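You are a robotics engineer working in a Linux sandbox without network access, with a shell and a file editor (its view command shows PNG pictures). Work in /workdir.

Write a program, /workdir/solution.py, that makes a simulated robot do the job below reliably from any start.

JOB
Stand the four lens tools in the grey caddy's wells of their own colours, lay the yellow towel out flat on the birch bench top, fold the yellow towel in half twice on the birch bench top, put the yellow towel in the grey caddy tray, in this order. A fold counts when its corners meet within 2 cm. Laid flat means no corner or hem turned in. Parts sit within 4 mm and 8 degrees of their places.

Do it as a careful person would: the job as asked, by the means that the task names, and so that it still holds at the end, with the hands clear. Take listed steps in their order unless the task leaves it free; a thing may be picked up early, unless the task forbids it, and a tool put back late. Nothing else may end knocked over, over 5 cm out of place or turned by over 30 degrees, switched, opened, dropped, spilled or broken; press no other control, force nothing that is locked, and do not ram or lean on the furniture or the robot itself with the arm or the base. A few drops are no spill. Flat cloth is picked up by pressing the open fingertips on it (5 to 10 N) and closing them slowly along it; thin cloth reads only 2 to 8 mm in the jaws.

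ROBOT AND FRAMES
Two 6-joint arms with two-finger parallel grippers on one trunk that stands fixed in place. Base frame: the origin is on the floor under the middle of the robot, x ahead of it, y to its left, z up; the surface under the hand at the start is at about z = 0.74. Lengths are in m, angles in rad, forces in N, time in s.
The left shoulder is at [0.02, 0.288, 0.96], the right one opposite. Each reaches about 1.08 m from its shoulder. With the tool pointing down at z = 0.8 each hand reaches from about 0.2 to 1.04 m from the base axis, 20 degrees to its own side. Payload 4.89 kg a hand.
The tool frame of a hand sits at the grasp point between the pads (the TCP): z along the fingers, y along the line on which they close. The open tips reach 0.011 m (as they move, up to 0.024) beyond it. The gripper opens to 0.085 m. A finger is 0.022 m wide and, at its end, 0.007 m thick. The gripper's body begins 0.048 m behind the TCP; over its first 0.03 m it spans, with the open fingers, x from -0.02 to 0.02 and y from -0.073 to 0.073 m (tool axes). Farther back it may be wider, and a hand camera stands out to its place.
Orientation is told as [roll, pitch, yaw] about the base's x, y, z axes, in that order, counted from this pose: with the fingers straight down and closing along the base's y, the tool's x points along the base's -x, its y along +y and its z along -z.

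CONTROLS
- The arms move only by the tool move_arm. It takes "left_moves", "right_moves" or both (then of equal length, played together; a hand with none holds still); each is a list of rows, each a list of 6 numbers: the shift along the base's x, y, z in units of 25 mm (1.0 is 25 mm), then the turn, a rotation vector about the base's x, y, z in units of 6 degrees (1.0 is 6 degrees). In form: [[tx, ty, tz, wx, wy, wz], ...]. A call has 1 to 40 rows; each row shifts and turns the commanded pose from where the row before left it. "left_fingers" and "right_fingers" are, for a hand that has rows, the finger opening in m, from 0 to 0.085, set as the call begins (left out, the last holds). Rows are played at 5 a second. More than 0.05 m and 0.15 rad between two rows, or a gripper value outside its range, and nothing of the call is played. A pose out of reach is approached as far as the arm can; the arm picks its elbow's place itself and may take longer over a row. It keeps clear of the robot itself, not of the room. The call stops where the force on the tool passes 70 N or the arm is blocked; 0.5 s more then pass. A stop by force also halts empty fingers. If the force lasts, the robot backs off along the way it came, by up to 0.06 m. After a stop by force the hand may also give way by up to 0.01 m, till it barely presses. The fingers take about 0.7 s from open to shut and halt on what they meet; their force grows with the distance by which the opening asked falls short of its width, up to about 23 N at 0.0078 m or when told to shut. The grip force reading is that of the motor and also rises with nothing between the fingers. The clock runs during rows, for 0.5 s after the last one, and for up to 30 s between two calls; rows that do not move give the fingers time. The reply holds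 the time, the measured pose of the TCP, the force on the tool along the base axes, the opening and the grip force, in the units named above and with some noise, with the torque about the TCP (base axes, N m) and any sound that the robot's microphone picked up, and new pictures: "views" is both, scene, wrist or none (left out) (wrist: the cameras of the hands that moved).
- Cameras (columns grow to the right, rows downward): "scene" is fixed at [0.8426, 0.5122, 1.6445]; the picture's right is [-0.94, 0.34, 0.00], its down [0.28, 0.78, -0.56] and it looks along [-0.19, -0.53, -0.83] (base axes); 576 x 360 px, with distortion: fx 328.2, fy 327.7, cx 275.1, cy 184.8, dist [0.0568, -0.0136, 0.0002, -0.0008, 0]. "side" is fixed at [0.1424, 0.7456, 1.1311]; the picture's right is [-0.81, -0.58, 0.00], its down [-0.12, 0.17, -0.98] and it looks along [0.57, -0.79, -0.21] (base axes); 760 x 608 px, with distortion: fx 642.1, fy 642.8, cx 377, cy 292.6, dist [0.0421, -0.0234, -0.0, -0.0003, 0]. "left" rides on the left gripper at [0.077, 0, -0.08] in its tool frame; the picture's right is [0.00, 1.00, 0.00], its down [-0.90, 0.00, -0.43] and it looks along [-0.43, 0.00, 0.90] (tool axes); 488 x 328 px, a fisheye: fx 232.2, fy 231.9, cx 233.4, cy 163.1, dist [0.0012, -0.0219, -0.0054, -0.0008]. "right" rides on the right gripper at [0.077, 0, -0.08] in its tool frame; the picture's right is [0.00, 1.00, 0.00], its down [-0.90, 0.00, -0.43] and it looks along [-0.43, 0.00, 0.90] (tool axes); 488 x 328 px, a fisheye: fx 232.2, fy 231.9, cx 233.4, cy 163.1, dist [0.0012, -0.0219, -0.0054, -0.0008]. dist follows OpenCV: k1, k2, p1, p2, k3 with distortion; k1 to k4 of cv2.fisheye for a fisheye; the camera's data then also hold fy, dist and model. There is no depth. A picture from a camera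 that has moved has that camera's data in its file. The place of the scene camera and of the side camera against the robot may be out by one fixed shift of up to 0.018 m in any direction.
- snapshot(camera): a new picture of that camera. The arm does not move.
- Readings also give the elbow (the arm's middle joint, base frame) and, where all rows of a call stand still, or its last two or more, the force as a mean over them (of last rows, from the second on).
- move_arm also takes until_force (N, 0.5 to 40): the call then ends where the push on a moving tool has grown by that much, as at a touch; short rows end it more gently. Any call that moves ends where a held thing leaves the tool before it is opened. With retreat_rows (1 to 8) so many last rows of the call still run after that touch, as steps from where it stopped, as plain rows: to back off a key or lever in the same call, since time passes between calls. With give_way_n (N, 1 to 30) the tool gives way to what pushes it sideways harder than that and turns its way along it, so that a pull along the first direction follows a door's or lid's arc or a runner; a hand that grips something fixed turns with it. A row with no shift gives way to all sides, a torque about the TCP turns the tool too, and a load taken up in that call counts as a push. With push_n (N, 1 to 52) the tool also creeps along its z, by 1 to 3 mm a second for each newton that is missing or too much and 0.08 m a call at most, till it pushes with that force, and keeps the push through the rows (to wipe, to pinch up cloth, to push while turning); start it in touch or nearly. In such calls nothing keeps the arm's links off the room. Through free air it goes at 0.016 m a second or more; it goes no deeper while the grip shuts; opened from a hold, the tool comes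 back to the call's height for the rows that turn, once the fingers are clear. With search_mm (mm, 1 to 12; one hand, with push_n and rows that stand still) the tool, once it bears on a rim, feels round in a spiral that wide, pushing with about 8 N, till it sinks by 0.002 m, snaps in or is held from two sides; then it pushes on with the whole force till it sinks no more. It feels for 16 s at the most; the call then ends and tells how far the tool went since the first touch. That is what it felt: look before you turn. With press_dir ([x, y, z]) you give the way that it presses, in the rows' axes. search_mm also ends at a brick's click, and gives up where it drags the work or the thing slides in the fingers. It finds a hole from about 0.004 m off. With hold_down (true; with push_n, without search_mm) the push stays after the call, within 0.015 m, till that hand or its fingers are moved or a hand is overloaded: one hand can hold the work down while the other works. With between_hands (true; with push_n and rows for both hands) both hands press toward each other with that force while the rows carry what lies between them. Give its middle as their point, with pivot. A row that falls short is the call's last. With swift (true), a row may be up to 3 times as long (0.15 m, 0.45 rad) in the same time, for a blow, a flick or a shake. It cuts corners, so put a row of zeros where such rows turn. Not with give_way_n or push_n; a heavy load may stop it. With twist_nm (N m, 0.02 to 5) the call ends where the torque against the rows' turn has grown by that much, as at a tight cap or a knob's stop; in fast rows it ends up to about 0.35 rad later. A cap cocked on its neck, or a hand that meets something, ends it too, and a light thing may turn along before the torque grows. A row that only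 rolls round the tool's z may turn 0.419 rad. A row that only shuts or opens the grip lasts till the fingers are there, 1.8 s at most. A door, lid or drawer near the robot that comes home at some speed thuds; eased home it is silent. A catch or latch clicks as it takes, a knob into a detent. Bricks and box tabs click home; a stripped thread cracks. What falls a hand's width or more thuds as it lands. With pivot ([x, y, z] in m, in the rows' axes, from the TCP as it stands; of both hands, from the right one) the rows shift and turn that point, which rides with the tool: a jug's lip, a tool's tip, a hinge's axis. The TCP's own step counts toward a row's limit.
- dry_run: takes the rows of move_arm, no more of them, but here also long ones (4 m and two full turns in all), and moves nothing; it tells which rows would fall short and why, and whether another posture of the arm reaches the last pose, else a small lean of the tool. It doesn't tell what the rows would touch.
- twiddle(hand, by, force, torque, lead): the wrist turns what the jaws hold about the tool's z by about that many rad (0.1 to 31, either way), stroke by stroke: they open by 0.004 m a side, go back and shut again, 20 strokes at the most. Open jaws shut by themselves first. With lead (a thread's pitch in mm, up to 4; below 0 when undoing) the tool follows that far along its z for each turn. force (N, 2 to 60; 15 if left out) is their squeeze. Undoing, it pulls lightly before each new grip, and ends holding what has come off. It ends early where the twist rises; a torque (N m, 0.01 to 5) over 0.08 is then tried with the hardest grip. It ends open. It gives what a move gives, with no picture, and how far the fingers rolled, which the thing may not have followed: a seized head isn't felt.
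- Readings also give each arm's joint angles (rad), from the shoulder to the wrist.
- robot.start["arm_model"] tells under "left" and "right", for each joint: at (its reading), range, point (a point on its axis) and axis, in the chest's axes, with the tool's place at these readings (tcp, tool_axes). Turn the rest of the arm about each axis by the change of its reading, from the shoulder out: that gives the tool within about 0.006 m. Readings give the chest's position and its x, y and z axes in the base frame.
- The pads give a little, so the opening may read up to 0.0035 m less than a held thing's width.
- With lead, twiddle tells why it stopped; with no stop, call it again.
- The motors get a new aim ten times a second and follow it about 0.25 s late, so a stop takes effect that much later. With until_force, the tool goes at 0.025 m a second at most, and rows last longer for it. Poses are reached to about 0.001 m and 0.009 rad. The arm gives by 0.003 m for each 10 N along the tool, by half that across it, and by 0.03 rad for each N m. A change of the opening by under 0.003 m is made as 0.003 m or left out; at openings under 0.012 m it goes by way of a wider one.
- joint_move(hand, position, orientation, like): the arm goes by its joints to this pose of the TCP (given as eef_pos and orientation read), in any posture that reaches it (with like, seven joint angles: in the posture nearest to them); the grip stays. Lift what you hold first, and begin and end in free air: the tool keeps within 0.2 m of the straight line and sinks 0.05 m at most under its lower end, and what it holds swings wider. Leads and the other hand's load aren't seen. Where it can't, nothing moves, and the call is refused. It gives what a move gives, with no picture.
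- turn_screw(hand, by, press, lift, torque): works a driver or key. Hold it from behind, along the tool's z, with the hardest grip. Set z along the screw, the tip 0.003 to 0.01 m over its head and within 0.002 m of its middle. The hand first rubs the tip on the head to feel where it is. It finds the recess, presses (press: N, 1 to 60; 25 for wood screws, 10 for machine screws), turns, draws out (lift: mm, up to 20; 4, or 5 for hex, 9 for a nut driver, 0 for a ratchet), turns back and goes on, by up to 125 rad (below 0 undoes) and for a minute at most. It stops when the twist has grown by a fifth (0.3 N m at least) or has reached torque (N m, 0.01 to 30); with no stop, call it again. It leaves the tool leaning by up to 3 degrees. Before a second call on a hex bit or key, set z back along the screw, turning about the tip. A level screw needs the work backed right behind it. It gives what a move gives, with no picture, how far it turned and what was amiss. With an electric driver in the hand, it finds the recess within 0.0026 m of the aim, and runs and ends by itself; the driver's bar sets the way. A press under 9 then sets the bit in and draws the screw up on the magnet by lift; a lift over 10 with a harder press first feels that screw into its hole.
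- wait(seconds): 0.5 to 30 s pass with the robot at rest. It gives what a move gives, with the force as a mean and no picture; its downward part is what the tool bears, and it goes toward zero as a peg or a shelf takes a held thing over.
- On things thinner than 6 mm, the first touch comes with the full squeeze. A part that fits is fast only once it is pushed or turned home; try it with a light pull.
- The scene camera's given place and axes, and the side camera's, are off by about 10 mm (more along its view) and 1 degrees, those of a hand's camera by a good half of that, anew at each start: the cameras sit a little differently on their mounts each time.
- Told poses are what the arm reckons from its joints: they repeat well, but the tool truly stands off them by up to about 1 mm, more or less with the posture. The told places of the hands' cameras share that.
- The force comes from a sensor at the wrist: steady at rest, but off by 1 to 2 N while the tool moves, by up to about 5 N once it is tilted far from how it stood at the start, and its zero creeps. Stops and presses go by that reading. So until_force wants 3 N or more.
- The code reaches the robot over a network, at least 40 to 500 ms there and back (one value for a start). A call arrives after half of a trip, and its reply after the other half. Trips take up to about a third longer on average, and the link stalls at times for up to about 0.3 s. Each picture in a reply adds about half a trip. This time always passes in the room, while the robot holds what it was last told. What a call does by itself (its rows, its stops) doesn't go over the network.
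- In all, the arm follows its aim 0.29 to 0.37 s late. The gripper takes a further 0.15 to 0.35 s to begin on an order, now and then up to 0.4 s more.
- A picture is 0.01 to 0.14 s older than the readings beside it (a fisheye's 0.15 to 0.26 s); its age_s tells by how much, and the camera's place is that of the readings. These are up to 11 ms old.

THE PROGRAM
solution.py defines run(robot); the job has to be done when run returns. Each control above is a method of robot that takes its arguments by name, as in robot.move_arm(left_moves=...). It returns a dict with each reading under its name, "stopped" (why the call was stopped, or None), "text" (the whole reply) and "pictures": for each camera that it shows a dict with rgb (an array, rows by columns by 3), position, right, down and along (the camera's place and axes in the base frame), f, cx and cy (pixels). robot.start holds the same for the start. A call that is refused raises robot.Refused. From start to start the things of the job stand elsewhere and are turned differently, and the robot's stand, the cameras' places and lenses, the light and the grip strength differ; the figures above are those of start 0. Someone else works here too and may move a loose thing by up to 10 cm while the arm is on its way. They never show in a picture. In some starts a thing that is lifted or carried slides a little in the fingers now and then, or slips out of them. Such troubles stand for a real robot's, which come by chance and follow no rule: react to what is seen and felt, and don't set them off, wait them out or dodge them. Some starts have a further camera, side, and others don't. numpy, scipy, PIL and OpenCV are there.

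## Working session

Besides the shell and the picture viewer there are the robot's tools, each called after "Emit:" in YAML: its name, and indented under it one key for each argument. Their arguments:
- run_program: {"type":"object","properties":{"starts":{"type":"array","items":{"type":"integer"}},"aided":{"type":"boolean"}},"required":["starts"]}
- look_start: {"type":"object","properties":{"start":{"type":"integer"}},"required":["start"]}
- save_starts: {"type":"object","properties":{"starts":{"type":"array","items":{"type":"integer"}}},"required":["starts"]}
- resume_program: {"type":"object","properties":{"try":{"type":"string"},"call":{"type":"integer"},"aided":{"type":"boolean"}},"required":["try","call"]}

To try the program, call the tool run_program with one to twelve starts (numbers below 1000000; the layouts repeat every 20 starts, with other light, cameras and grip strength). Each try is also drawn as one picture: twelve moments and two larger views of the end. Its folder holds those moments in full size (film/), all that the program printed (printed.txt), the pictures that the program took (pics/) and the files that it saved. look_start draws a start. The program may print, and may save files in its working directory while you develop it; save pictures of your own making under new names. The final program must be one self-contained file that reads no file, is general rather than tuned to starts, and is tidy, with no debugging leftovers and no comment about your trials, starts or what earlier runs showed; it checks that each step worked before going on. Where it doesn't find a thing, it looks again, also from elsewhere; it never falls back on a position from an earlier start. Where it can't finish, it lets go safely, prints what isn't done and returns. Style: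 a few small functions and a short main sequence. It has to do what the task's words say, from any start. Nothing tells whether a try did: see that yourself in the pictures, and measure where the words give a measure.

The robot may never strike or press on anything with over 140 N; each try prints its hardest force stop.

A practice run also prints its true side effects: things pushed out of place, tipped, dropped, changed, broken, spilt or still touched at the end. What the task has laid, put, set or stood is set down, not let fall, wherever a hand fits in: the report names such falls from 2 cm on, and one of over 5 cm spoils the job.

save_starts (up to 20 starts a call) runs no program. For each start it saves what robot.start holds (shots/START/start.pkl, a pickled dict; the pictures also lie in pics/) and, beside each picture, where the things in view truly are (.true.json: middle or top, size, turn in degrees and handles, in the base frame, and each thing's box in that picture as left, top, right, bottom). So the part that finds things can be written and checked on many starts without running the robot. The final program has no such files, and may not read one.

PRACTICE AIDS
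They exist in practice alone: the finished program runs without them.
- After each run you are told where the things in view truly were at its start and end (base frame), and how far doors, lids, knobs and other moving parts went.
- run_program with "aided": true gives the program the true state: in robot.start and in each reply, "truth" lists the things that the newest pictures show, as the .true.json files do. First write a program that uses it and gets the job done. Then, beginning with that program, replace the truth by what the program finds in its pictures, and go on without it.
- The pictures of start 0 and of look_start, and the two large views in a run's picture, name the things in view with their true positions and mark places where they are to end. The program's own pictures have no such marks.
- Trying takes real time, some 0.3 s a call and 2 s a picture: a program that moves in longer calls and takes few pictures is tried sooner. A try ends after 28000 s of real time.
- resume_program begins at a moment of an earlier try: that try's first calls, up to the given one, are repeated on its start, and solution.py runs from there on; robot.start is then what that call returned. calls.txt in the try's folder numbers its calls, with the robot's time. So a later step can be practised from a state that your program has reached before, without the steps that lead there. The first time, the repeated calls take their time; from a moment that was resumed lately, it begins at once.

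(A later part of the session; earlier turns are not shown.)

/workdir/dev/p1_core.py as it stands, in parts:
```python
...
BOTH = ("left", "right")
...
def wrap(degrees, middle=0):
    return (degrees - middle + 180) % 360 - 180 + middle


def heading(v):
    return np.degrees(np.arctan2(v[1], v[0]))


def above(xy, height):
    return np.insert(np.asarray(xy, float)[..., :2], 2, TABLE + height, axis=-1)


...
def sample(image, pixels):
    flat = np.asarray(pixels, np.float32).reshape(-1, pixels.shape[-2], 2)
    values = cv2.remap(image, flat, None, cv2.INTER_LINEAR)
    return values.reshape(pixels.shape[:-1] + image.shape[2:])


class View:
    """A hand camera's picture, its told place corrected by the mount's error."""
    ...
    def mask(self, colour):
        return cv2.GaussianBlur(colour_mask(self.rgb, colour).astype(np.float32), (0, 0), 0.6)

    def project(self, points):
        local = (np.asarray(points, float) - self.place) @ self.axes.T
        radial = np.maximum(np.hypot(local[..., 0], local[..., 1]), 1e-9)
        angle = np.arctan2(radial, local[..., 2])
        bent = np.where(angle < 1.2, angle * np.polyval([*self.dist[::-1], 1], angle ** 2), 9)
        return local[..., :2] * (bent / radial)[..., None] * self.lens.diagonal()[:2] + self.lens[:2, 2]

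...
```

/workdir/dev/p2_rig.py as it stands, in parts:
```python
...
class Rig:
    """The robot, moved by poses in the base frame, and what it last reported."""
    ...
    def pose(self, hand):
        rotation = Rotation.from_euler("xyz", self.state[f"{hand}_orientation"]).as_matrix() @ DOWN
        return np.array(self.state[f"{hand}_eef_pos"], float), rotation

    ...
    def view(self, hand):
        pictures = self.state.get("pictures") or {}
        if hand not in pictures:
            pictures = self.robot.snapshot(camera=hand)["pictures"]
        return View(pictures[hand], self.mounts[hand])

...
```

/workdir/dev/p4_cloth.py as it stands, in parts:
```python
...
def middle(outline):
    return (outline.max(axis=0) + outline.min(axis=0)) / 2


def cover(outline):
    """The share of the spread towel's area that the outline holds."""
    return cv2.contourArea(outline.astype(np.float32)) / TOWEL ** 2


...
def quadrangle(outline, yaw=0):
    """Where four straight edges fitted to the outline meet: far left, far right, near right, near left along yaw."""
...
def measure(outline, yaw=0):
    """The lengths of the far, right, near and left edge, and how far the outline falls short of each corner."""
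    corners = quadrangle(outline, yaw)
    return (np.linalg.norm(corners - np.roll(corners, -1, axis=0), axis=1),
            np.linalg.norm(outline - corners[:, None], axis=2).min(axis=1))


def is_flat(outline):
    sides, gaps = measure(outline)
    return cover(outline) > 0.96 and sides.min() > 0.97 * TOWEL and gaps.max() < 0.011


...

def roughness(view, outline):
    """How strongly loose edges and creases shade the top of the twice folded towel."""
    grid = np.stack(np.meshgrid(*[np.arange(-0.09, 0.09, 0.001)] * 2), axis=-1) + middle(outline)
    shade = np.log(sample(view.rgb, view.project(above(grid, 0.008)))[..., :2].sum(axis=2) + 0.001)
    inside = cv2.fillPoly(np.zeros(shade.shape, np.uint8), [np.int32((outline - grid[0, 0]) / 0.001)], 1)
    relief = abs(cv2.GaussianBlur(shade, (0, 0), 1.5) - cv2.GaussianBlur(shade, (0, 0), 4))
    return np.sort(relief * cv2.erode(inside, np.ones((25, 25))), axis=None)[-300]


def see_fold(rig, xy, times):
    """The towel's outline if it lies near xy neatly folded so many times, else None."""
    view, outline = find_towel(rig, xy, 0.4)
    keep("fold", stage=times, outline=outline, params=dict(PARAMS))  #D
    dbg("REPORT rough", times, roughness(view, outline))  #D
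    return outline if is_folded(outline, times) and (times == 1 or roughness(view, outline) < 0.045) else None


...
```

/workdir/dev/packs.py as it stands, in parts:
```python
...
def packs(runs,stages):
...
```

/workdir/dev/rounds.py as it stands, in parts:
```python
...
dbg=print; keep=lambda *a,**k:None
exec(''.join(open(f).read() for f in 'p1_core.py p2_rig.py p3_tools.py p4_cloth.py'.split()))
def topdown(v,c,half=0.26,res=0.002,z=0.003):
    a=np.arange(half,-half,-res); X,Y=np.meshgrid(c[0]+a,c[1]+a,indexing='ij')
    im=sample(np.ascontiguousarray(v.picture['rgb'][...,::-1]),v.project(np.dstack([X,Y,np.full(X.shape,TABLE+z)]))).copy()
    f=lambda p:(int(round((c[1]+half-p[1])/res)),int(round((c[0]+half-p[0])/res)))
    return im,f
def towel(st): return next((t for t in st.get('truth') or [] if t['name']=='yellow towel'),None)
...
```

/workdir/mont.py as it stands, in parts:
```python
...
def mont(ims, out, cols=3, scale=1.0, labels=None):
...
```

```bash
cd /workdir/dev; cat > pv.py <<'E'
import sys; sys.argv=['x']
exec(open('packs.py').read().split("if __name__")[0])
rows=[]
for s,e,v,c,g in packs('046,049,050,053',[3]):
    o=e['outline']; sides,gaps=measure(o); q=quadrangle(o)
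    ang=[round(abs(wrap(heading(q[i-1]-q[i])-heading(q[(i+1)%4]-q[i])))) for i in range(4)]
    rows.append((g,s,(sides*1000).round().astype(int).tolist(),(gaps*1000).round().astype(int).tolist(),ang,round(cover(o)*4,3),round(float(roughness(v,o)),3),np.round(1000*np.array(cv2.minAreaRect(o.astype(np.float32))[1])).tolist()))
for r in sorted(rows): print(*r)
E
python3 pv.py
```

```text
7 135 [161, 158, 162, 158] [4, 4, 1, 4] [91, 89, 91, 89] 1.044 0.018 [160.0, 163.0]
8 111 [161, 157, 160, 159] [3, 3, 2, 4] [90, 89, 91, 89] 1.037 0.015 [160.0, 162.0]
8 127 [156, 156, 155, 161] [4, 2, 0, 7] [91, 89, 93, 88] 1.016 0.023 [161.0, 162.0]
8 143 [159, 156, 152, 160] [4, 1, 2, 6] [90, 88, 93, 89] 1.016 0.03 [162.0, 162.0]
9 142 [139, 157, 160, 164] [4, 1, 1, 11] [95, 92, 90, 83] 0.982 0.029 [158.0, 164.0]
9 143 [154, 157, 155, 161] [3, 1, 1, 6] [91, 89, 92, 87] 1.011 0.028 [160.0, 162.0]
9 95 [153, 156, 152, 159] [6, 1, 0, 2] [89, 91, 91, 90] 0.99 0.032 [163.0, 155.0]
9 97 [156, 157, 146, 161] [3, 2, 2, 4] [90, 86, 95, 88] 0.991 0.034 [162.0, 160.0]
10 147 [160, 154, 157, 161] [3, 1, 0, 7] [91, 88, 95, 87] 1.021 0.018 [161.0, 164.0]
11 102 [157, 154, 154, 164] [6, 2, 1, 8] [88, 91, 93, 88] 1.016 0.023 [160.0, 163.0]
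11 134 [149, 157, 155, 162] [3, 2, 2, 9] [93, 89, 93, 85] 0.999 0.049 [161.0, 164.0]
11 141 [151, 158, 151, 158] [3, 1, 1, 6] [94, 86, 93, 86] 0.985 0.063 [163.0, 159.0]
11 142 [155, 156, 151, 162] [7, 1, 1, 9] [90, 89, 93, 88] 0.998 0.037 [159.0, 163.0]
11 145 [152, 157, 158, 160] [2, 1, 1, 7] [94, 88, 93, 85] 1.007 0.022 [159.0, 165.0]
11 147 [148, 153, 160, 166] [4, 0, 1, 10] [94, 91, 94, 82] 1.004 0.018 [166.0, 159.0]
12 112 [153, 162, 152, 160] [3, 2, 0, 5] [92, 88, 91, 89] 1.015 0.023 [167.0, 157.0]
12 128 [155, 157, 150, 159] [3, 1, 1, 6] [89, 89, 92, 90] 0.997 0.025 [159.0, 163.0]
12 133 [149, 158, 158, 160] [4, 1, 1, 5] [93, 90, 91, 86] 1.002 0.015 [160.0, 163.0]
12 146 [153, 156, 158, 160] [5, 1, 0, 7] [92, 90, 91, 87] 1.011 0.021 [159.0, 163.0]
12 150 [152, 158, 158, 156] [1, 2, 1, 6] [94, 88, 91, 87] 1.003 0.019 [163.0, 159.0]
13 114 [157, 158, 147, 160] [5, 1, 2, 5] [90, 87, 94, 89] 0.996 0.056 [161.0, 162.0]
13 131 [154, 161, 157, 160] [4, 2, 2, 6] [93, 87, 92, 87] 1.026 0.022 [159.0, 167.0]
13 133 [157, 158, 154, 156] [2, 1, 1, 4] [91, 88, 91, 90] 1.011 0.015 [161.0, 162.0]
13 134 [155, 157, 154, 160] [5, 1, 2, 8] [92, 88, 93, 87] 1.008 0.048 [162.0, 163.0]
14 116 [158, 156, 157, 157] [8, 1, 2, 7] [91, 89, 92, 88] 1.012 0.019 [160.0, 162.0]
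14 140 [156, 157, 144, 157] [4, 1, 3, 4] [90, 86, 94, 90] 0.977 0.066 [163.0, 160.0]
14 145 [160, 157, 156, 158] [3, 1, 1, 6] [91, 88, 93, 89] 1.025 0.02 [161.0, 163.0]
15 141 [156, 159, 152, 156] [4, 1, 1, 5] [93, 85, 93, 88] 0.999 0.064 [163.0, 161.0]
16 125 [158, 157, 160, 159] [5, 1, 1, 7] [91, 90, 91, 88] 1.037 0.017 [161.0, 165.0]
16 131 [161, 160, 154, 158] [4, 2, 2, 5] [91, 86, 93, 89] 1.032 0.024 [167.0, 162.0]
16 135 [153, 158, 164, 159] [2, 4, 4, 7] [94, 90, 91, 85] 1.028 0.019 [162.0, 161.0]
16 140 [149, 160, 144, 157] [2, 1, 3, 4] [93, 85, 94, 88] 0.962 0.06 [157.0, 164.0]
16 146 [157, 155, 156, 159] [8, 1, 0, 6] [89, 90, 91, 89] 1.012 0.019 [163.0, 160.0]
18 167 [158, 155, 159, 159] [2, 1, 1, 3] [90, 90, 91, 89] 1.022 0.014 [160.0, 161.0]
19 107 [159, 156, 150, 157] [6, 1, 1, 4] [89, 88, 93, 90] 0.997 0.031 [163.0, 159.0]
19 150 [161, 157, 152, 155] [4, 2, 2, 4] [91, 86, 93, 90] 1.005 0.04 [162.0, 161.0]
20 132 [157, 156, 159, 160] [3, 2, 2, 4] [91, 89, 92, 87] 1.028 0.023 [161.0, 161.0]
22 167 [164, 154, 158, 159] [5, 3, 1, 3] [89, 89, 93, 89] 1.034 0.015 [159.0, 164.0]
23 113 [162, 153, 161, 160] [6, 2, 1, 6] [89, 91, 92, 88] 1.034 0.017 [159.0, 164.0]
23 126 [160, 155, 168, 163] [6, 1, 1, 10] [91, 91, 91, 86] 1.069 0.03 [165.0, 167.0]
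24 92 [161, 160, 160, 158] [6, 4, 4, 6] [93, 86, 93, 88] 1.039 0.037 [163.0, 164.0]
25 96 [164, 155, 163, 161] [1, 6, 1, 6] [91, 89, 94, 87] 1.055 0.034 [161.0, 167.0]
26 132 [166, 155, 156, 159] [7, 4, 2, 2] [88, 89, 93, 91] 1.04 0.023 [161.0, 166.0]
26 144 [152, 160, 152, 161] [11, 1, 1, 8] [92, 88, 92, 88] 0.999 0.057 [158.0, 166.0]
28 144 [155, 159, 153, 159] [9, 2, 1, 7] [91, 88, 92, 89] 1.006 0.059 [158.0, 168.0]
32 98 [169, 150, 154, 157] [8, 4, 1, 4] [87, 88, 95, 91] 1.018 0.041 [160.0, 167.0]
37 162 [166, 159, 137, 158] [4, 7, 3, 3] [89, 81, 100, 90] 0.981 0.053 [164.0, 167.0]
41 162 [170, 159, 137, 157] [6, 8, 2, 3] [88, 80, 100, 92] 0.989 0.052 [164.0, 169.0]
47 157 [168, 158, 160, 157] [9, 10, 2, 7] [93, 84, 96, 87] 1.045 0.025 [161.0, 171.0]
56 157 [179, 157, 152, 156] [10, 11, 5, 5] [88, 82, 98, 92] 1.045 0.04 [161.0, 176.0]
86 90 [161, 158, 157, 175] [17, 4, 5, 16] [87, 91, 95, 87] 1.055 0.051 [165.0, 172.0]
176 93 [160, 155, 165, 154] [1, 5, 4, 4] [96, 86, 93, 85] 1.036 0.013 [163.0, 169.0]
215 110 [163, 153, 161, 156] [3, 14, 15, 7] [90, 89, 92, 89] 1.012 0.059 [168.0, 169.0]
```

```bash
cd /workdir/dev; cat > pf.py <<'E'
import sys; sys.argv=['x']
exec(open('packs.py').read().split("if __name__")[0])
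ims=[];lab=[]
for s,e,v,c,g in packs('049,050,053',[1]):
    o=np.argsort(c[:,0]); near=c[o[:2]]; far=c[o[2:]]
    near=near[np.argsort(near[:,2])]; far=far[np.argsort(far[:,2])]
    q=quadrangle(e['outline']); sides,gaps=measure(e['outline'])
    dn,df=np.linalg.norm(near[1]-near[0]),np.linalg.norm(far[1]-far[0])
    print(s,'near %d'%(1000*dn),(1000*(near[1]-near[0])).round().astype(int),'z',near[:,2],'far %d'%(1000*df),(1000*(far[1]-far[0])).round().astype(int),(1000*sides).round().astype(int),(1000*gaps).round().astype(int))
    if s in '132 157 146 162 144 134 141 167'.split():
        im,f=topdown(v,middle(e['outline']),0.18,0.0008,0.003)
        for p in c: cv2.circle(im,f(p),2,(0,0,255),1)
        ims.append(im[:,80:-80]); lab.append('%s %d %d'%(s,1000*dn,1000*df))
mont(ims,'/tmp/a.png',4,1.3,lab)
E
python3 pf.py
```

```text
111 near 8 [7 2 4] z [0.738 0.742] far 5 [4 3 1] [160 312 157 318] [5 1 1 6]
112 near 19 [-1  2 19] z [0.729 0.748] far 5 [1 3 5] [161 319 160 311] [5 1 4 6]
113 near 24 [ 9 -5 22] z [0.734 0.756] far 7 [3 4 5] [161 315 155 313] [ 4  2  7 11]
114 near 5 [2 4 3] z [0.735 0.738] far 3 [-3  0  2] [158 315 159 307] [4 0 7 4]
116 near 9 [3 5 8] z [0.728 0.736] far 4 [3 2 2] [156 314 159 315] [3 1 3 9]
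125 near 18 [ 1  1 18] z [0.729 0.747] far 4 [1 3 3] [160 312 159 310] [2 1 1 5]
126 near 4 [4 2 1] z [0.743 0.744] far 8 [-6  5  3] [157 309 159 317] [3 1 3 7]
127 near 10 [-1  3 10] z [0.729 0.739] far 3 [0 3 1] [160 317 160 314] [4 1 2 6]
128 near 3 [-3  1  2] z [0.736 0.738] far 20 [-12   1  17] [159 309 160 313] [5 2 7 7]
131 near 10 [-4  2 10] z [0.728 0.738] far 8 [-4  7  3] [162 318 159 309] [ 7  3 12  5]
133 near 14 [ 4  2 14] z [0.733 0.747] far 10 [ 1  3 10] [158 316 158 314] [3 0 0 5]
135 near 13 [ 4  3 12] z [0.734 0.746] far 8 [2 3 8] [161 316 157 313] [5 1 1 4]
140 near 10 [-4  4  9] z [0.728 0.737] far 7 [-1  2  7] [157 309 159 309] [2 1 2 5]
142 near 14 [ 2  4 14] z [0.735 0.749] far 4 [-2  4  2] [160 317 158 314] [4 2 2 4]
143 near 9 [0 1 9] z [0.734 0.743] far 4 [-2  3  2] [161 320 158 307] [4 2 4 5]
145 near 16 [ 7 -1 15] z [0.734 0.749] far 4 [3 1 3] [160 315 158 315] [2 1 1 5]
147 near 5 [-1  5  2] z [0.746 0.748] far 5 [-3  4  3] [158 308 161 318] [2 1 3 6]
150 near 2 [1 1 2] z [0.737 0.739] far 8 [ 6 -6  0] [159 315 158 312] [4 3 7 9]
132 near 22 [ 1  2 22] z [0.73  0.752] far 8 [-5  0  7] [159 319 160 311] [3 1 3 5]
134 near 4 [-3  3  1] z [0.746 0.747] far 7 [-5  5  2] [159 309 161 316] [3 2 4 6]
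141 near 7 [ 2 -1  7] z [0.737 0.744] far 7 [-5  4  4] [160 313 158 314] [3 1 6 7]
144 near 28 [-5  9 27] z [0.721 0.748] far 21 [  0 -21   6] [156 313 162 315] [8 3 4 8]
146 near 17 [ 4  3 17] z [0.733 0.75 ] far 11 [0 8 8] [159 320 159 317] [4 3 3 4]
157 near 24 [-3  5 24] z [0.721 0.745] far 11 [4 6 9] [159 310 159 312] [2 1 2 5]
162 near 5 [-1  3  4] z [0.738 0.742] far 16 [-9 -1 14] [159 313 159 315] [3 1 6 4]
167 near 6 [-1  4  5] z [0.729 0.734] far 8 [-3  6  5] [158 310 159 311] [3 1 4 6]
```

View /tmp/a.png

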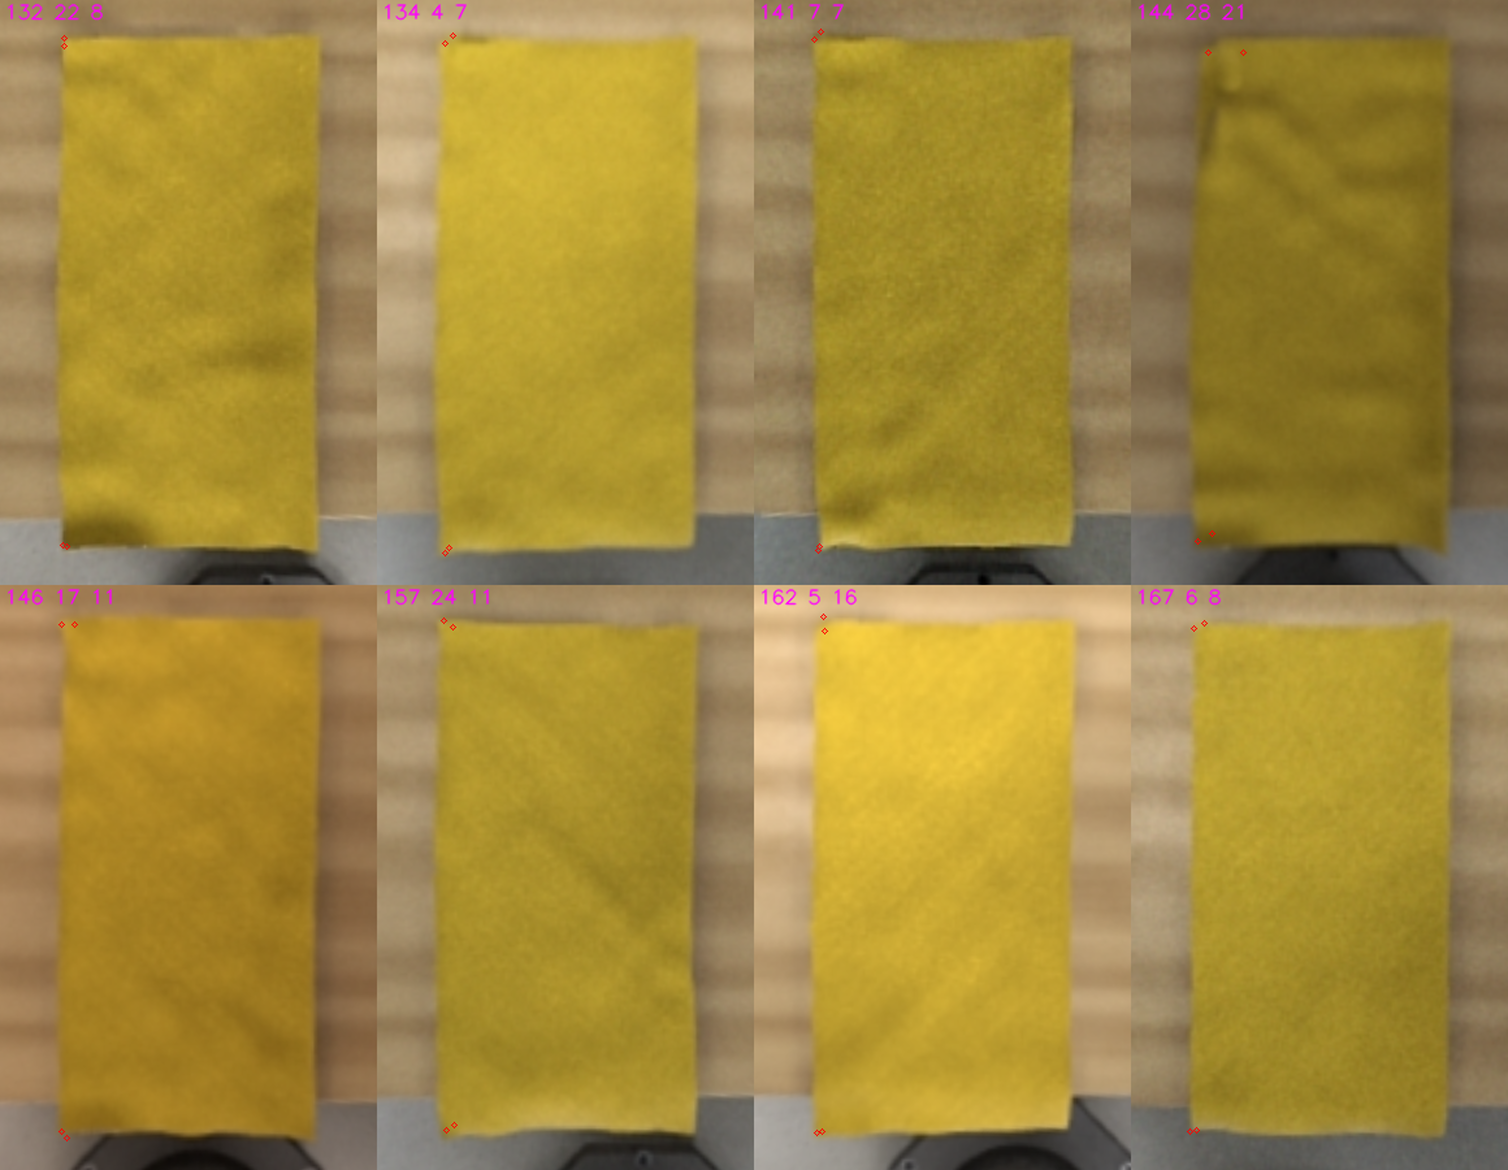

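```bash
cd /workdir/dev; cat > pl.py <<'E'
import sys; A=sys.argv; sys.argv=['x']
exec(open('rounds.py').read().split("def panels")[0])
ims=[];lab=[]
for r in A[1].split(','):
  for run in sorted(glob.glob('../runs/%s_start*'%r),key=lambda r:int(r.split('start')[-1])):
    try: L=pickle.load(open(run+'/log.pkl','rb'))
    except Exception: continue
    m=[e for e in L if e['tag']=='mounts']
    if not m: continue
    last=None; rd=None
    for e in L:
        if e['tag']=='pic' and 'left' in e['st']['pictures']: last=e
        if e['tag']=='round': rd=(e,last)
        if e['tag']=='fold' and e['stage']==1:
            o=rd[0]['outline']; v=View(rd[1]['st']['pictures']['left'],m[0]['mounts']['left']); t=towel(rd[1]['st']); c=np.array(t['own_corners'])
            q=quadrangle(o); sides,gaps=measure(o); s=run.split('start')[-1]
            d=np.linalg.norm(q[:,None]-c[None,:,:2],axis=2).min(1)
            ts=np.linalg.norm(c-np.roll(c,1,0),axis=1)
            print(r,s,'cover %.3f open %.2f top %.3f'%(cover(o),t['lies_open'],t['top_z']),(1000*sides).round().astype(int),(1000*gaps).round().astype(int),'true off',(1000*d).round().astype(int),'true sides',(1000*ts).round().astype(int),'z',(1000*(c[:,2]-.74)).round().astype(int))
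            if len(A)>2 and s in A[2].split(','):
                im,f=topdown(v,middle(o),0.18,0.0006,0.003)
                for p in c: cv2.circle(im,f(p),2,(0,0,255),1)
                ims.append(im); lab.append(s)
if ims: mont(ims,'/tmp/a.png',3,1.0,lab)
E
python3 pl.py 046,049,050,053 144,146,157
```

```text
046 90 cover 0.995 open 0.97 top 0.749 [311 307 312 315] [4 4 2 8] true off [ 2  8  4 10] true sides [308 312 309 307] z [3 1 2 1]
046 92 cover 0.988 open 0.98 top 0.750 [309 312 312 308] [5 7 6 2] true off [4 4 7 2] true sides [307 313 306 309] z [ 2  1 10  1]
046 93 cover 1.032 open 0.99 top 0.750 [312 318 318 321] [4 1 6 6] true off [6 6 9 9] true sides [317 311 310 312] z [ 1 10  1  1]
046 95 cover 1.021 open 1.00 top 0.752 [309 318 318 318] [1 3 6 6] true off [3 3 8 7] true sides [314 311 314 308] z [ 1 10  4  1]
046 96 cover 1.014 open 1.00 top 0.747 [312 317 314 315] [1 2 3 6] true off [1 5 4 2] true sides [316 313 316 313] z [2 5 5 2]
046 97 cover 1.022 open 1.00 top 0.755 [316 313 316 318] [4 4 5 4] true off [ 4  4  3 11] true sides [312 311 314 308] z [ 1  1  6 15]
046 98 cover 1.023 open 0.98 top 0.747 [312 318 317 316] [4 2 6 3] true off [8 4 2 6] true sides [317 313 317 309] z [7 1 4 1]
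046 102 cover 1.016 open 1.00 top 0.746 [313 316 315 316] [2 6 6 6] true off [3 2 0 4] true sides [314 315 310 315] z [2 1 1 1]
046 107 cover 1.015 open 0.98 top 0.753 [310 315 316 317] [1 2 4 4] true off [4 3 4 7] true sides [316 313 315 309] z [ 1  6  6 13]
046 110 cover 1.008 open 0.99 top 0.748 [312 310 313 317] [3 3 4 4] true off [3 8 5 5] true sides [313 316 311 316] z [1 1 1 1]
049 111 cover 1.013 open 1.00 top 0.747 [312 314 313 318] [2 4 3 4] true off [1 4 2 2] true sides [312 318 315 314] z [1 4 1 1]
049 112 cover 1.021 open 0.98 top 0.751 [313 314 316 320] [2 5 8 5] true off [8 2 6 6] true sides [307 307 311 315] z [ 5 11  4 10]
049 113 cover 0.999 open 0.98 top 0.752 [305 314 312 319] [3 4 7 4] true off [1 2 7 3] true sides [311 316 303 308] z [ 4  1  1 12]
049 114 cover 1.009 open 1.00 top 0.747 [311 313 318 313] [1 4 8 6] true off [1 2 7 1] true sides [311 314 311 312] z [5 0 1 1]
049 116 cover 1.007 open 1.00 top 0.748 [314 314 314 311] [5 3 4 6] true off [2 2 3 4] true sides [314 315 312 311] z [6 1 2 1]
049 125 cover 1.022 open 1.00 top 0.752 [315 317 315 315] [3 2 5 4] true off [2 1 6 4] true sides [311 313 313 311] z [ 7  1  7 12]
049 126 cover 1.008 open 0.98 top 0.753 [311 317 312 316] [6 4 7 4] true off [4 2 5 8] true sides [314 303 309 309] z [3 9 1 1]
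049 127 cover 1.018 open 1.00 top 0.746 [313 316 314 318] [3 3 5 3] true off [2 4 4 3] true sides [314 316 311 316] z [1 2 2 1]
049 128 cover 1.008 open 0.98 top 0.754 [310 317 313 315] [3 3 6 5] true off [3 4 4 9] true sides [310 309 316 307] z [ 1  1  4 14]
050 131 cover 1.022 open 0.99 top 0.750 [312 314 318 320] [2 3 5 6] true off [6 5 3 6] true sides [306 315 312 316] z [10  1  1  4]
050 133 cover 1.012 open 1.00 top 0.749 [313 314 314 316] [2 5 3 4] true off [7 6 6 6] true sides [309 318 311 314] z [8 1 1 9]
050 135 cover 1.011 open 0.99 top 0.749 [310 313 313 319] [2 4 3 6] true off [1 1 1 4] true sides [310 318 310 313] z [9 1 1 5]
050 140 cover 1.004 open 1.00 top 0.752 [312 314 314 312] [3 4 4 1] true off [3 3 5 2] true sides [308 316 310 314] z [1 5 1 7]
050 142 cover 1.009 open 0.99 top 0.749 [312 314 313 316] [3 6 2 5] true off [2 2 1 4] true sides [308 317 310 313] z [7 1 1 7]
050 143 cover 1.008 open 0.99 top 0.746 [312 313 315 314] [2 1 5 7] true off [3 4 4 2] true sides [315 309 313 316] z [5 1 1 0]
050 145 cover 1.024 open 1.00 top 0.750 [316 315 316 316] [2 4 5 4] true off [2 2 3 2] true sides [313 315 316 312] z [ 3  3  1 10]
050 147 cover 1.015 open 0.99 top 0.749 [311 316 313 318] [2 3 3 3] true off [3 4 0 2] true sides [312 315 314 315] z [1 3 9 1]
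050 150 cover 1.010 open 1.00 top 0.749 [310 315 315 317] [4 4 5 6] true off [2 3 4 6] true sides [310 310 312 317] z [3 1 1 1]
053 132 cover 1.011 open 0.99 top 0.751 [314 314 310 317] [2 1 4 4] true off [2 5 4 3] true sides [306 314 313 316] z [10  3  7 11]
053 134 cover 1.016 open 0.99 top 0.748 [314 316 312 318] [5 4 5 3] true off [3 4 5 5] true sides [310 317 310 315] z [1 5 5 1]
053 141 cover 1.018 open 1.00 top 0.749 [315 314 315 317] [3 5 6 3] true off [4 7 5 4] true sides [310 317 311 316] z [1 8 6 1]
053 144 cover 0.990 open 0.97 top 0.755 [315 320 308 303] [6 5 8 7] true off [ 5  4  5 18] true sides [287 300 316 306] z [13 10 15  1]
053 146 cover 1.017 open 1.00 top 0.749 [316 316 313 315] [2 4 2 3] true off [4 1 1 3] true sides [311 312 314 316] z [7 8 1 9]
053 157 cover 1.025 open 0.98 top 0.749 [315 314 314 320] [3 3 3 3] true off [4 3 6 7] true sides [311 316 314 309] z [6 2 6 9]
053 162 cover 1.020 open 1.00 top 0.754 [314 315 316 316] [3 4 3 5] true off [ 5  3  2 11] true sides [314 313 315 308] z [ 1  2  7 14]
053 167 cover 1.010 open 1.00 top 0.750 [312 313 317 313] [2 6 5 4] true off [5 3 4 3] true sides [313 316 312 311] z [1 4 1 3]
```

View /tmp/a.png

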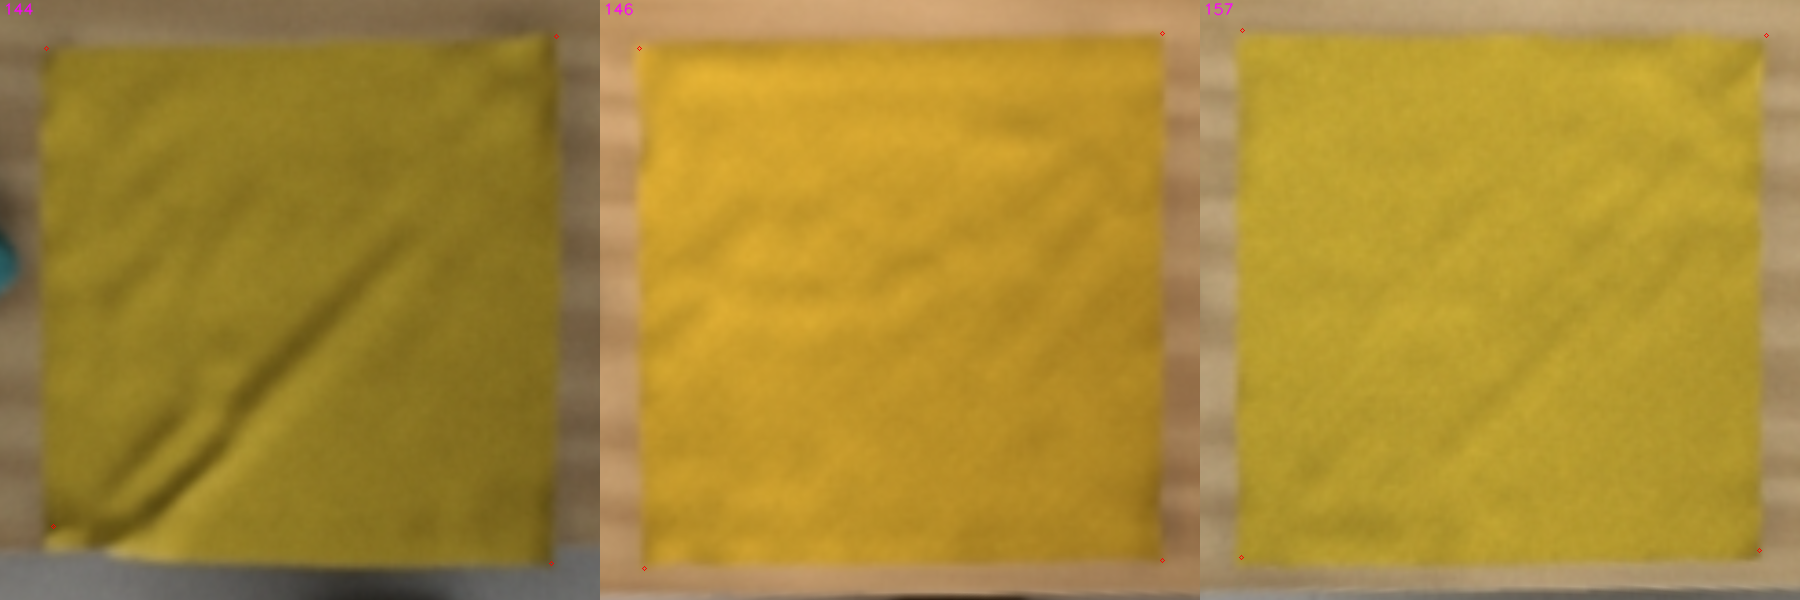

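```bash
cd /workdir/dev; python3 - <<'E'
s=open('p4_cloth.py').read()
old=s[s.index('def roughness'):s.index('def see_fold')]
s=s.replace(old,'')
new='''def roughness(view, outline):
    """How strongly ridges and loose edges shade the top of the towel."""
    grid = np.stack(np.meshgrid(*map(np.arange, outline.min(axis=0) - 0.01, outline.max(axis=0) + 0.01, [0.001] * 2)), axis=-1)
    shade = np.log(sample(view.rgb, view.project(above(grid, 0.006)))[..., :2].sum(axis=2) + 0.001)
    inside = cv2.fillPoly(np.zeros(shade.shape, np.uint8), [np.int32((outline - grid[0, 0]) / 0.001)], 1)
    relief = abs(cv2.GaussianBlur(shade, (0, 0), 1.5) - cv2.GaussianBlur(shade, (0, 0), 4))
    return np.sort(relief * cv2.erode(inside, np.ones((25, 25))), axis=None)[-300]


'''
s=s.replace('def is_flat(outline):',new+'def is_flat(outline):')
open('p4_cloth.py','w').write(s)
E
cat > pr.py <<'E'
import sys; A=sys.argv; sys.argv=['x']
exec(open('rounds.py').read().split("def panels")[0])
for r in A[1].split(','):
  for run in sorted(glob.glob('../runs/%s_start*'%r),key=lambda r:int(r.split('start')[-1])):
    try: L=pickle.load(open(run+'/log.pkl','rb'))
    except Exception: continue
    m=[e for e in L if e['tag']=='mounts']
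    if not m: continue
    last=None; s=''
    for e in L:
        if e['tag']=='pic' and 'left' in e['st']['pictures']: last=e
        if e['tag'] in('round','fold') and e['outline'] is not None:
            o=e['outline']; v=View(last['st']['pictures']['left'],m[0]['mounts']['left']); t=towel(last['st'])
            if not t: continue
            c=np.array(t['own_corners']); d=sorted(round(1000*np.linalg.norm(a-b)) for a,b in itertools.combinations(c,2))
            if e['tag']=='round' and is_flat(o): s+=' flat %.3f (%d)'%(roughness(v,o),d[0])
            if e['tag']=='fold' and e['stage']<3: s+=' | F%d %.3f (%d)'%(e['stage'],roughness(v,o),d[1] if e['stage']==1 else d[-1])
    if s: print(r,run.split('start')[-1],s)
E
python3 pr.py 046,049,050,053
```

```text
046 90  flat 0.043 (307) flat 0.041 (307) | F1 0.025 (11) | F2 0.123 (168)
046 92  flat 0.029 (307) flat 0.030 (306) | F1 0.023 (14) | F2 0.029 (28)
046 93  flat 0.010 (310) | F1 0.011 (32) | F2 0.052 (196)
046 95  flat 0.014 (308) flat 0.015 (308) | F1 0.019 (34) | F2 0.017 (22)
046 96  flat 0.019 (313) | F1 0.018 (19) | F2 0.037 (19)
046 97  flat 0.014 (305) flat 0.014 (308) | F1 0.016 (16) | F2 0.036 (24)
046 98  flat 0.018 (309) flat 0.018 (309) | F1 0.017 (20) | F2 0.031 (65)
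046 102  flat 0.014 (310) | F1 0.016 (9) | F2 0.021 (13)
046 107  flat 0.010 (303) flat 0.011 (309) | F1 0.013 (16) | F2 0.026 (37)
046 110  flat 0.026 (311) | F1 0.013 (7) | F2 0.066 (202)
049 111  flat 0.014 (312) | F1 0.017 (8) | F2 0.014 (13)
049 112  flat 0.014 (307) | F1 0.013 (19) | F2 0.020 (18)
049 113  flat 0.019 (303) | F1 0.029 (24) | F2 0.020 (13)
049 114  flat 0.021 (311) | F1 0.018 (5) | F2 0.029 (7)
049 116  flat 0.014 (311) | F1 0.016 (10) | F2 0.016 (8)
049 125  flat 0.017 (307) flat 0.017 (311) | F1 0.021 (18) | F2 0.023 (13)
049 126  flat 0.013 (302) flat 0.013 (303) | F1 0.016 (8) | F2 0.016 (11)
049 127  flat 0.015 (311) | F1 0.018 (10) | F2 0.017 (10)
049 128  flat 0.019 (302) flat 0.019 (307) | F1 0.018 (21) | F2 0.021 (15)
050 131  flat 0.027 (304) flat 0.022 (306) | F1 0.018 (11) | F2 0.025 (16)
050 133  flat 0.010 (309) | F1 0.014 (15) | F2 0.013 (7)
050 135  flat 0.015 (310) | F1 0.021 (13) | F2 0.017 (14)
050 140  flat 0.022 (308) | F1 0.018 (11) | F2 0.020 (12)
050 142  flat 0.018 (308) | F1 0.021 (15) | F2 0.016 (14)
050 143  flat 0.020 (309) flat 0.016 (309) | F1 0.016 (9) | F2 0.014 (13)
050 145  flat 0.013 (312) | F1 0.015 (17) | F2 0.015 (12)
050 147  flat 0.018 (312) | F1 0.018 (6) | F2 0.016 (8)
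050 150  flat 0.012 (310) | F1 0.014 (8) | F2 0.015 (13)
053 132  flat 0.019 (306) | F1 0.021 (22) | F2 0.028 (10)
053 134  flat 0.011 (308) flat 0.011 (310) | F1 0.013 (7) | F2 0.014 (9)
053 141  flat 0.028 (310) | F1 0.025 (8) | F2 0.030 (11)
053 144  flat 0.065 (287) | F1 0.030 (29) | F2 0.033 (28)
053 146  flat 0.014 (311) | F1 0.015 (18) | F2 0.017 (18)
053 157  flat 0.015 (304) flat 0.014 (309) | F1 0.017 (25) | F2 0.017 (12)
053 162  flat 0.010 (305) flat 0.010 (308) | F1 0.012 (17) | F2 0.013 (11)
053 167  flat 0.016 (311) | F1 0.017 (8) | F2 0.017 (11)
```

```bash
cd /workdir/dev; cat > tr2.py <<'E'
import sys; A=sys.argv; sys.argv=['x']
exec(open('rounds.py').read().split("def panels")[0])
for r in A[1].split(','):
  for run in sorted(glob.glob('../runs/%s_start*'%r),key=lambda r:int(r.split('start')[-1])):
    try: L=pickle.load(open(run+'/log.pkl','rb'))
    except Exception: continue
    on=False; last=None; s=''; prev=None; n3=0
    for e in L:
        if e['tag']=='pic' and towel(e['st']): last=e
        if e['tag']=='fold' and e['stage']==1:
            c=np.array(towel(last['st'])['own_corners']); o=np.argsort(c[:,0]); near=o[:2][np.argsort(c[o[:2],2])]
            idx=list(near)+[next(j for j in o[2:] if abs(j-i) in (1,3)) for i in near]; on=False; n3=0
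            if s: print(r,run.split('start')[-1],s); s=''
        if e['tag']=='fold' and e['stage']==2:
            c=np.array(towel(last['st'])['own_corners'])[idx]; s+=' F2 %s'%(1000*(c[:,0]-c[2:,0].mean())).round().astype(int); on=True; pre=c
        if on and e is last and not n3:
            c=np.array(towel(last['st'])['own_corners'])[idx]
            if abs(c[:,1]-pre[:,1]).max()<0.03 and abs(c[:,2]-0.745).max()<0.012: push=c
        if e['tag']=='fold' and e['stage']==3 and e['outline'] is not None:
            c=np.array(towel(last['st'])['own_corners'])[idx]
            if not n3: s+=' pushed %s'%(1000*(push[:,0]-push[2:,0].mean())).round().astype(int)
            n3+=1; g=max(round(1000*np.linalg.norm(a-b)) for a,b in itertools.combinations(c,2))
            s+=' T %s g%d L%d'%((1000*(c[:,1]-c[2:,1].mean())).round().astype(int),g,1000*measure(e['outline'])[0][0])
    if s: print(r,run.split('start')[-1],s)
E
python3 tr2.py 049,050,053
```

```text
049 111  F2 [10  7 -2  2] pushed [10  4 -3  2] T [-6 -1 -1  1] g8 L160
049 112  F2 [14 14  0  0] pushed [12  8 -1  1] T [-3  2 -1  1] g12 L153
049 113  F2 [5 4 0 1] pushed [11  5 -2  2] T [-22 -12   2  -2] g23 L161
049 114  F2 [-2  3  0 -1] pushed [16  4 -1  1] T [-11  -3   2  -2] g13 L156
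049 116  F2 [ 1  1 -1  1] pushed [10  5 -1  1] T [-11  -5   4  -4] g14 L157
049 125  F2 [-3 -4  0  0] pushed [13  4 -1  1] T [-12  -5   4  -4] g16 L158
049 126  F2 [-6 -5  2 -2] pushed [59  4 -1  1] T [-21 -14   1  -1] g23 L160
049 127  F2 [3 3 0 0] pushed [ 8  4 -2  1] T [-3  0  3 -3] g8 L155
049 128  F2 [ 2  9  3 -4] pushed [32 14  1  0] T [-8  0  2 -1] g12 L155
050 131  F2 [-5 -2  1 -1] pushed [-8 -3  0 -1] T [-12  -6   1  -1] g16 L161 T [-10  -5   0   0] g13 L154
050 133  F2 [1 1 0 1] pushed [-5 -1  0  0] T [-11  -4   1  -1] g13 L157 T [-10  -2   0   0] g12 L148
050 135  F2 [12 10 -1  1] pushed [ 3  2 -1  1] T [-6  0  0  0] g7 L161 T [-6 -1  1 -1] g16 L153
050 140  F2 [-3  3  0  0] pushed [-6  1  0 -1] T [-10  -3   2  -2] g14 L156 T [-7 -2  1 -1] g16 L149
050 142  F2 [11  9  2 -1] pushed [ 2  5  2 -2] T [-3  2  5 -4] g11 L154 T [-1  3  2 -2] g9 L139
050 143  F2 [8 7 1 0] pushed [ 1  2  1 -1] T [-5 -2  2 -3] g8 L159 T [-6 -3  2 -2] g9 L153
050 145  F2 [ 3 -1 -1  2] pushed [-3 -3 -2  1] T [-11  -4   2  -2] g14 L159 T [-10  -2  -1   1] g11 L151
050 147  F2 [ 5  5  2 -1] pushed [ 0  2  2 -1] T [-9 -2  1 -1] g10 L160 T [-4 -2  4 -4] g11 L147
050 150  F2 [-7 -2  2 -3] pushed [-8 -1  3 -2] T [-15  -6   3  -4] g19 L161 T [-9 -3  2 -2] g12 L152
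053 132  F2 [ 4  4  1 -1] pushed [ 0  2  1 -1] T [-22 -10  -4   4] g26 L165 T [-17  -9  -3   2] g20 L157
053 134  F2 [-2  3  2 -2] pushed [-5  2  2 -2] T [-10  -3   3  -4] g13 L155 T [-8  0  2 -2] g11 L149
053 141  F2 [-4 -2  1 -1] pushed [-7 -4  1 -2] T [-12  -5   3  -3] g15 L156 T [-9 -3  2 -2] g11 L150
053 144  F2 [ 7  1 -2  2] pushed [-7 -4  1 -2] T [-10  -4   5  -5] g28 L155 T [-5  0  3 -3] g26 L152
053 146  F2 [15 13  0  1] pushed [7 8 0 0] T [-6 -1  5 -5] g16 L156 T [-6  1  4 -4] g12 L152
053 157  F2 [ 2  4 -2  2] pushed [-4  2 -1  1] T [-41 -14   2  -2] g56 L178 T [-32  -7   4  -4] g47 L167
053 162  F2 [-4 -2  1 -1] pushed [-7 -4  1 -1] T [-36 -27   4  -4] g41 L169 T [-30 -21   6  -6] g37 L165
053 167  F2 [-2  4  1 -1] pushed [-5  2  1 -1] T [-20  -9  -2   2] g22 L164 T [-11  -5   2  -2] g18 L158
```

```bash
cd /workdir/dev; cat > cl.py <<'E'
import sys; A=sys.argv; sys.argv=['x']
exec(open('rounds.py').read().split("def panels")[0])
N={'left':0,'right':0}
for r in A[1].split(','):
  for run in sorted(glob.glob('../runs/%s_start*'%r),key=lambda r:int(r.split('start')[-1])):
    try: L=pickle.load(open(run+'/log.pkl','rb'))
    except Exception: continue
    m=[e for e in L if e['tag']=='mounts']
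    if not m: continue
    on=False; s=''
    for e in L:
        on|=e['tag']=='mounts'
        if on and e['tag']=='pic' and len(e['st']['pictures'])==2 and 'left_eef_pos' in e['st'] and abs(e['st']['right_eef_pos'][2]-1.02)<0.005 and e['st']['right_gripper_width']>0.08:
            rig=Rig.__new__(Rig); rig.state=e['st']; rig.mounts=m[0]['mounts']
            for h in BOTH:
                v=rig.view(h); p,R=rig.pose(h); N[h]+=1
                k=sample(cv2.blur(v.mask('yellow'),(25,25)),v.project(p+np.array([[0,0.04,0.005],[0,-0.04,0.005]])@R.T)).max()
                if k>0.02: s+=' #%d %s %.2f'%(e['n'],h[0],k)
    if s: print(r,run.split('start')[-1],s)
print(N)
E
python3 cl.py 049,050,053
```

```text
053 158  #333 r 0.61 #334 r 0.18 #347 r 0.60 #348 r 0.63
{'left': 487, 'right': 487}
```

```bash
cd /workdir/dev; cat > pt.py <<'E'
import sys; A=sys.argv; sys.argv=['x']
exec(open('rounds.py').read().split("def panels")[0])
R=[]
for r in A[1].split(','):
  for run in sorted(glob.glob('../runs/%s_start*'%r),key=lambda r:int(r.split('start')[-1])):
    try: L=pickle.load(open(run+'/log.pkl','rb'))
    except Exception: continue
    last=None; pend=None; n=0
    for e in L:
        if e['tag']=='pic' and towel(e['st']): last=e
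        if e['tag']=='round':
            if pend: R.append(pend+[cover(e['outline'])]); pend=None
        if e['tag']=='plan' and len(e['plans'])==2:
            o=e['outline']; c=np.array(towel(last['st'])['own_corners'])[:,:2]
            f=[(p['xy'][0]-o[:,0].min())/np.ptp(o[:,0]) for p in e['plans'].values()]
            d=[np.linalg.norm(c-p['xy'],axis=1) for p in e['plans'].values()]
            kind='NN' if max(f)<0.4 else 'FF' if min(f)>0.6 else 'NF' if min(f)<0.4 and max(f)>0.6 else 'M'
            hem=max(d[0].min(),d[1].min())<0.05 and abs(d[0].argmin()-d[1].argmin()) in (1,3)
            if n: pend=[kind,cover(o),hem]
            n+=1
for lo,hi in ((0,.35),(.35,.5),(.5,.62),(.62,.76),(.76,2)):
    for k in ('NN','NF','M','FF'):
        s=np.array([x[1:] for x in R if x[0]==k and lo<=x[1]<hi],float)
        if len(s): print('%.2f-%.2f %2s n=%2d before %.2f after %.2f  hem %.2f  >.72: %.2f'%(lo,hi,k,len(s),s[:,0].mean(),s[:,2].mean(),s[:,1].mean(),(s[:,2]>.72).mean()))
E
python3 pt.py 030,042,046,049,050; echo; python3 pt.py 053
```

```text
0.00-0.35 NN n= 7 before 0.30 after 0.41  hem 0.29  >.72: 0.00
0.00-0.35 NF n=11 before 0.29 after 0.55  hem 0.55  >.72: 0.18
0.00-0.35  M n= 3 before 0.26 after 0.35  hem 0.33  >.72: 0.00
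0.00-0.35 FF n= 3 before 0.31 after 0.44  hem 0.00  >.72: 0.00
0.35-0.50 NN n= 7 before 0.43 after 0.48  hem 0.29  >.72: 0.00
0.35-0.50 NF n=28 before 0.44 after 0.58  hem 0.71  >.72: 0.29
0.35-0.50  M n= 4 before 0.41 after 0.52  hem 0.75  >.72: 0.00
0.35-0.50 FF n= 3 before 0.44 after 0.53  hem 0.67  >.72: 0.33
0.50-0.62 NN n= 1 before 0.51 after 0.54  hem 0.00  >.72: 0.00
0.50-0.62 NF n=17 before 0.56 after 0.69  hem 0.82  >.72: 0.41
0.50-0.62  M n= 7 before 0.56 after 0.79  hem 0.86  >.72: 1.00
0.50-0.62 FF n= 7 before 0.58 after 0.74  hem 1.00  >.72: 0.57
0.62-0.76 NF n= 6 before 0.66 after 0.72  hem 0.83  >.72: 0.33
0.62-0.76  M n= 3 before 0.64 after 0.81  hem 1.00  >.72: 1.00
0.62-0.76 FF n=42 before 0.69 after 0.72  hem 0.98  >.72: 0.57
0.76-2.00 NF n= 5 before 0.92 after 0.88  hem 1.00  >.72: 1.00
0.76-2.00 FF n=36 before 0.91 after 0.81  hem 0.97  >.72: 0.97

0.00-0.35 NN n= 5 before 0.29 after 0.33  hem 0.00  >.72: 0.00
0.00-0.35 NF n= 5 before 0.28 after 0.41  hem 0.20  >.72: 0.00
0.00-0.35  M n= 3 before 0.26 after 0.25  hem 0.33  >.72: 0.00
0.00-0.35 FF n= 1 before 0.20 after 0.38  hem 0.00  >.72: 0.00
0.35-0.50 NN n=20 before 0.40 after 0.42  hem 0.05  >.72: 0.00
0.35-0.50 NF n= 9 before 0.40 after 0.35  hem 0.67  >.72: 0.00
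0.35-0.50  M n= 4 before 0.42 after 0.46  hem 0.25  >.72: 0.00
0.35-0.50 FF n= 4 before 0.45 after 0.65  hem 0.50  >.72: 0.50
0.50-0.62 NN n= 6 before 0.54 after 0.50  hem 0.50  >.72: 0.00
0.50-0.62 NF n= 5 before 0.56 after 0.65  hem 1.00  >.72: 0.20
0.50-0.62 FF n= 2 before 0.54 after 0.74  hem 1.00  >.72: 0.50
0.62-0.76 NN n= 1 before 0.69 after 0.67  hem 1.00  >.72: 0.00
0.62-0.76 NF n= 2 before 0.68 after 0.51  hem 1.00  >.72: 0.00
0.62-0.76 FF n= 9 before 0.67 after 0.74  hem 1.00  >.72: 0.56
0.76-2.00 FF n= 6 before 1.00 after 0.83  hem 1.00  >.72: 1.00
```

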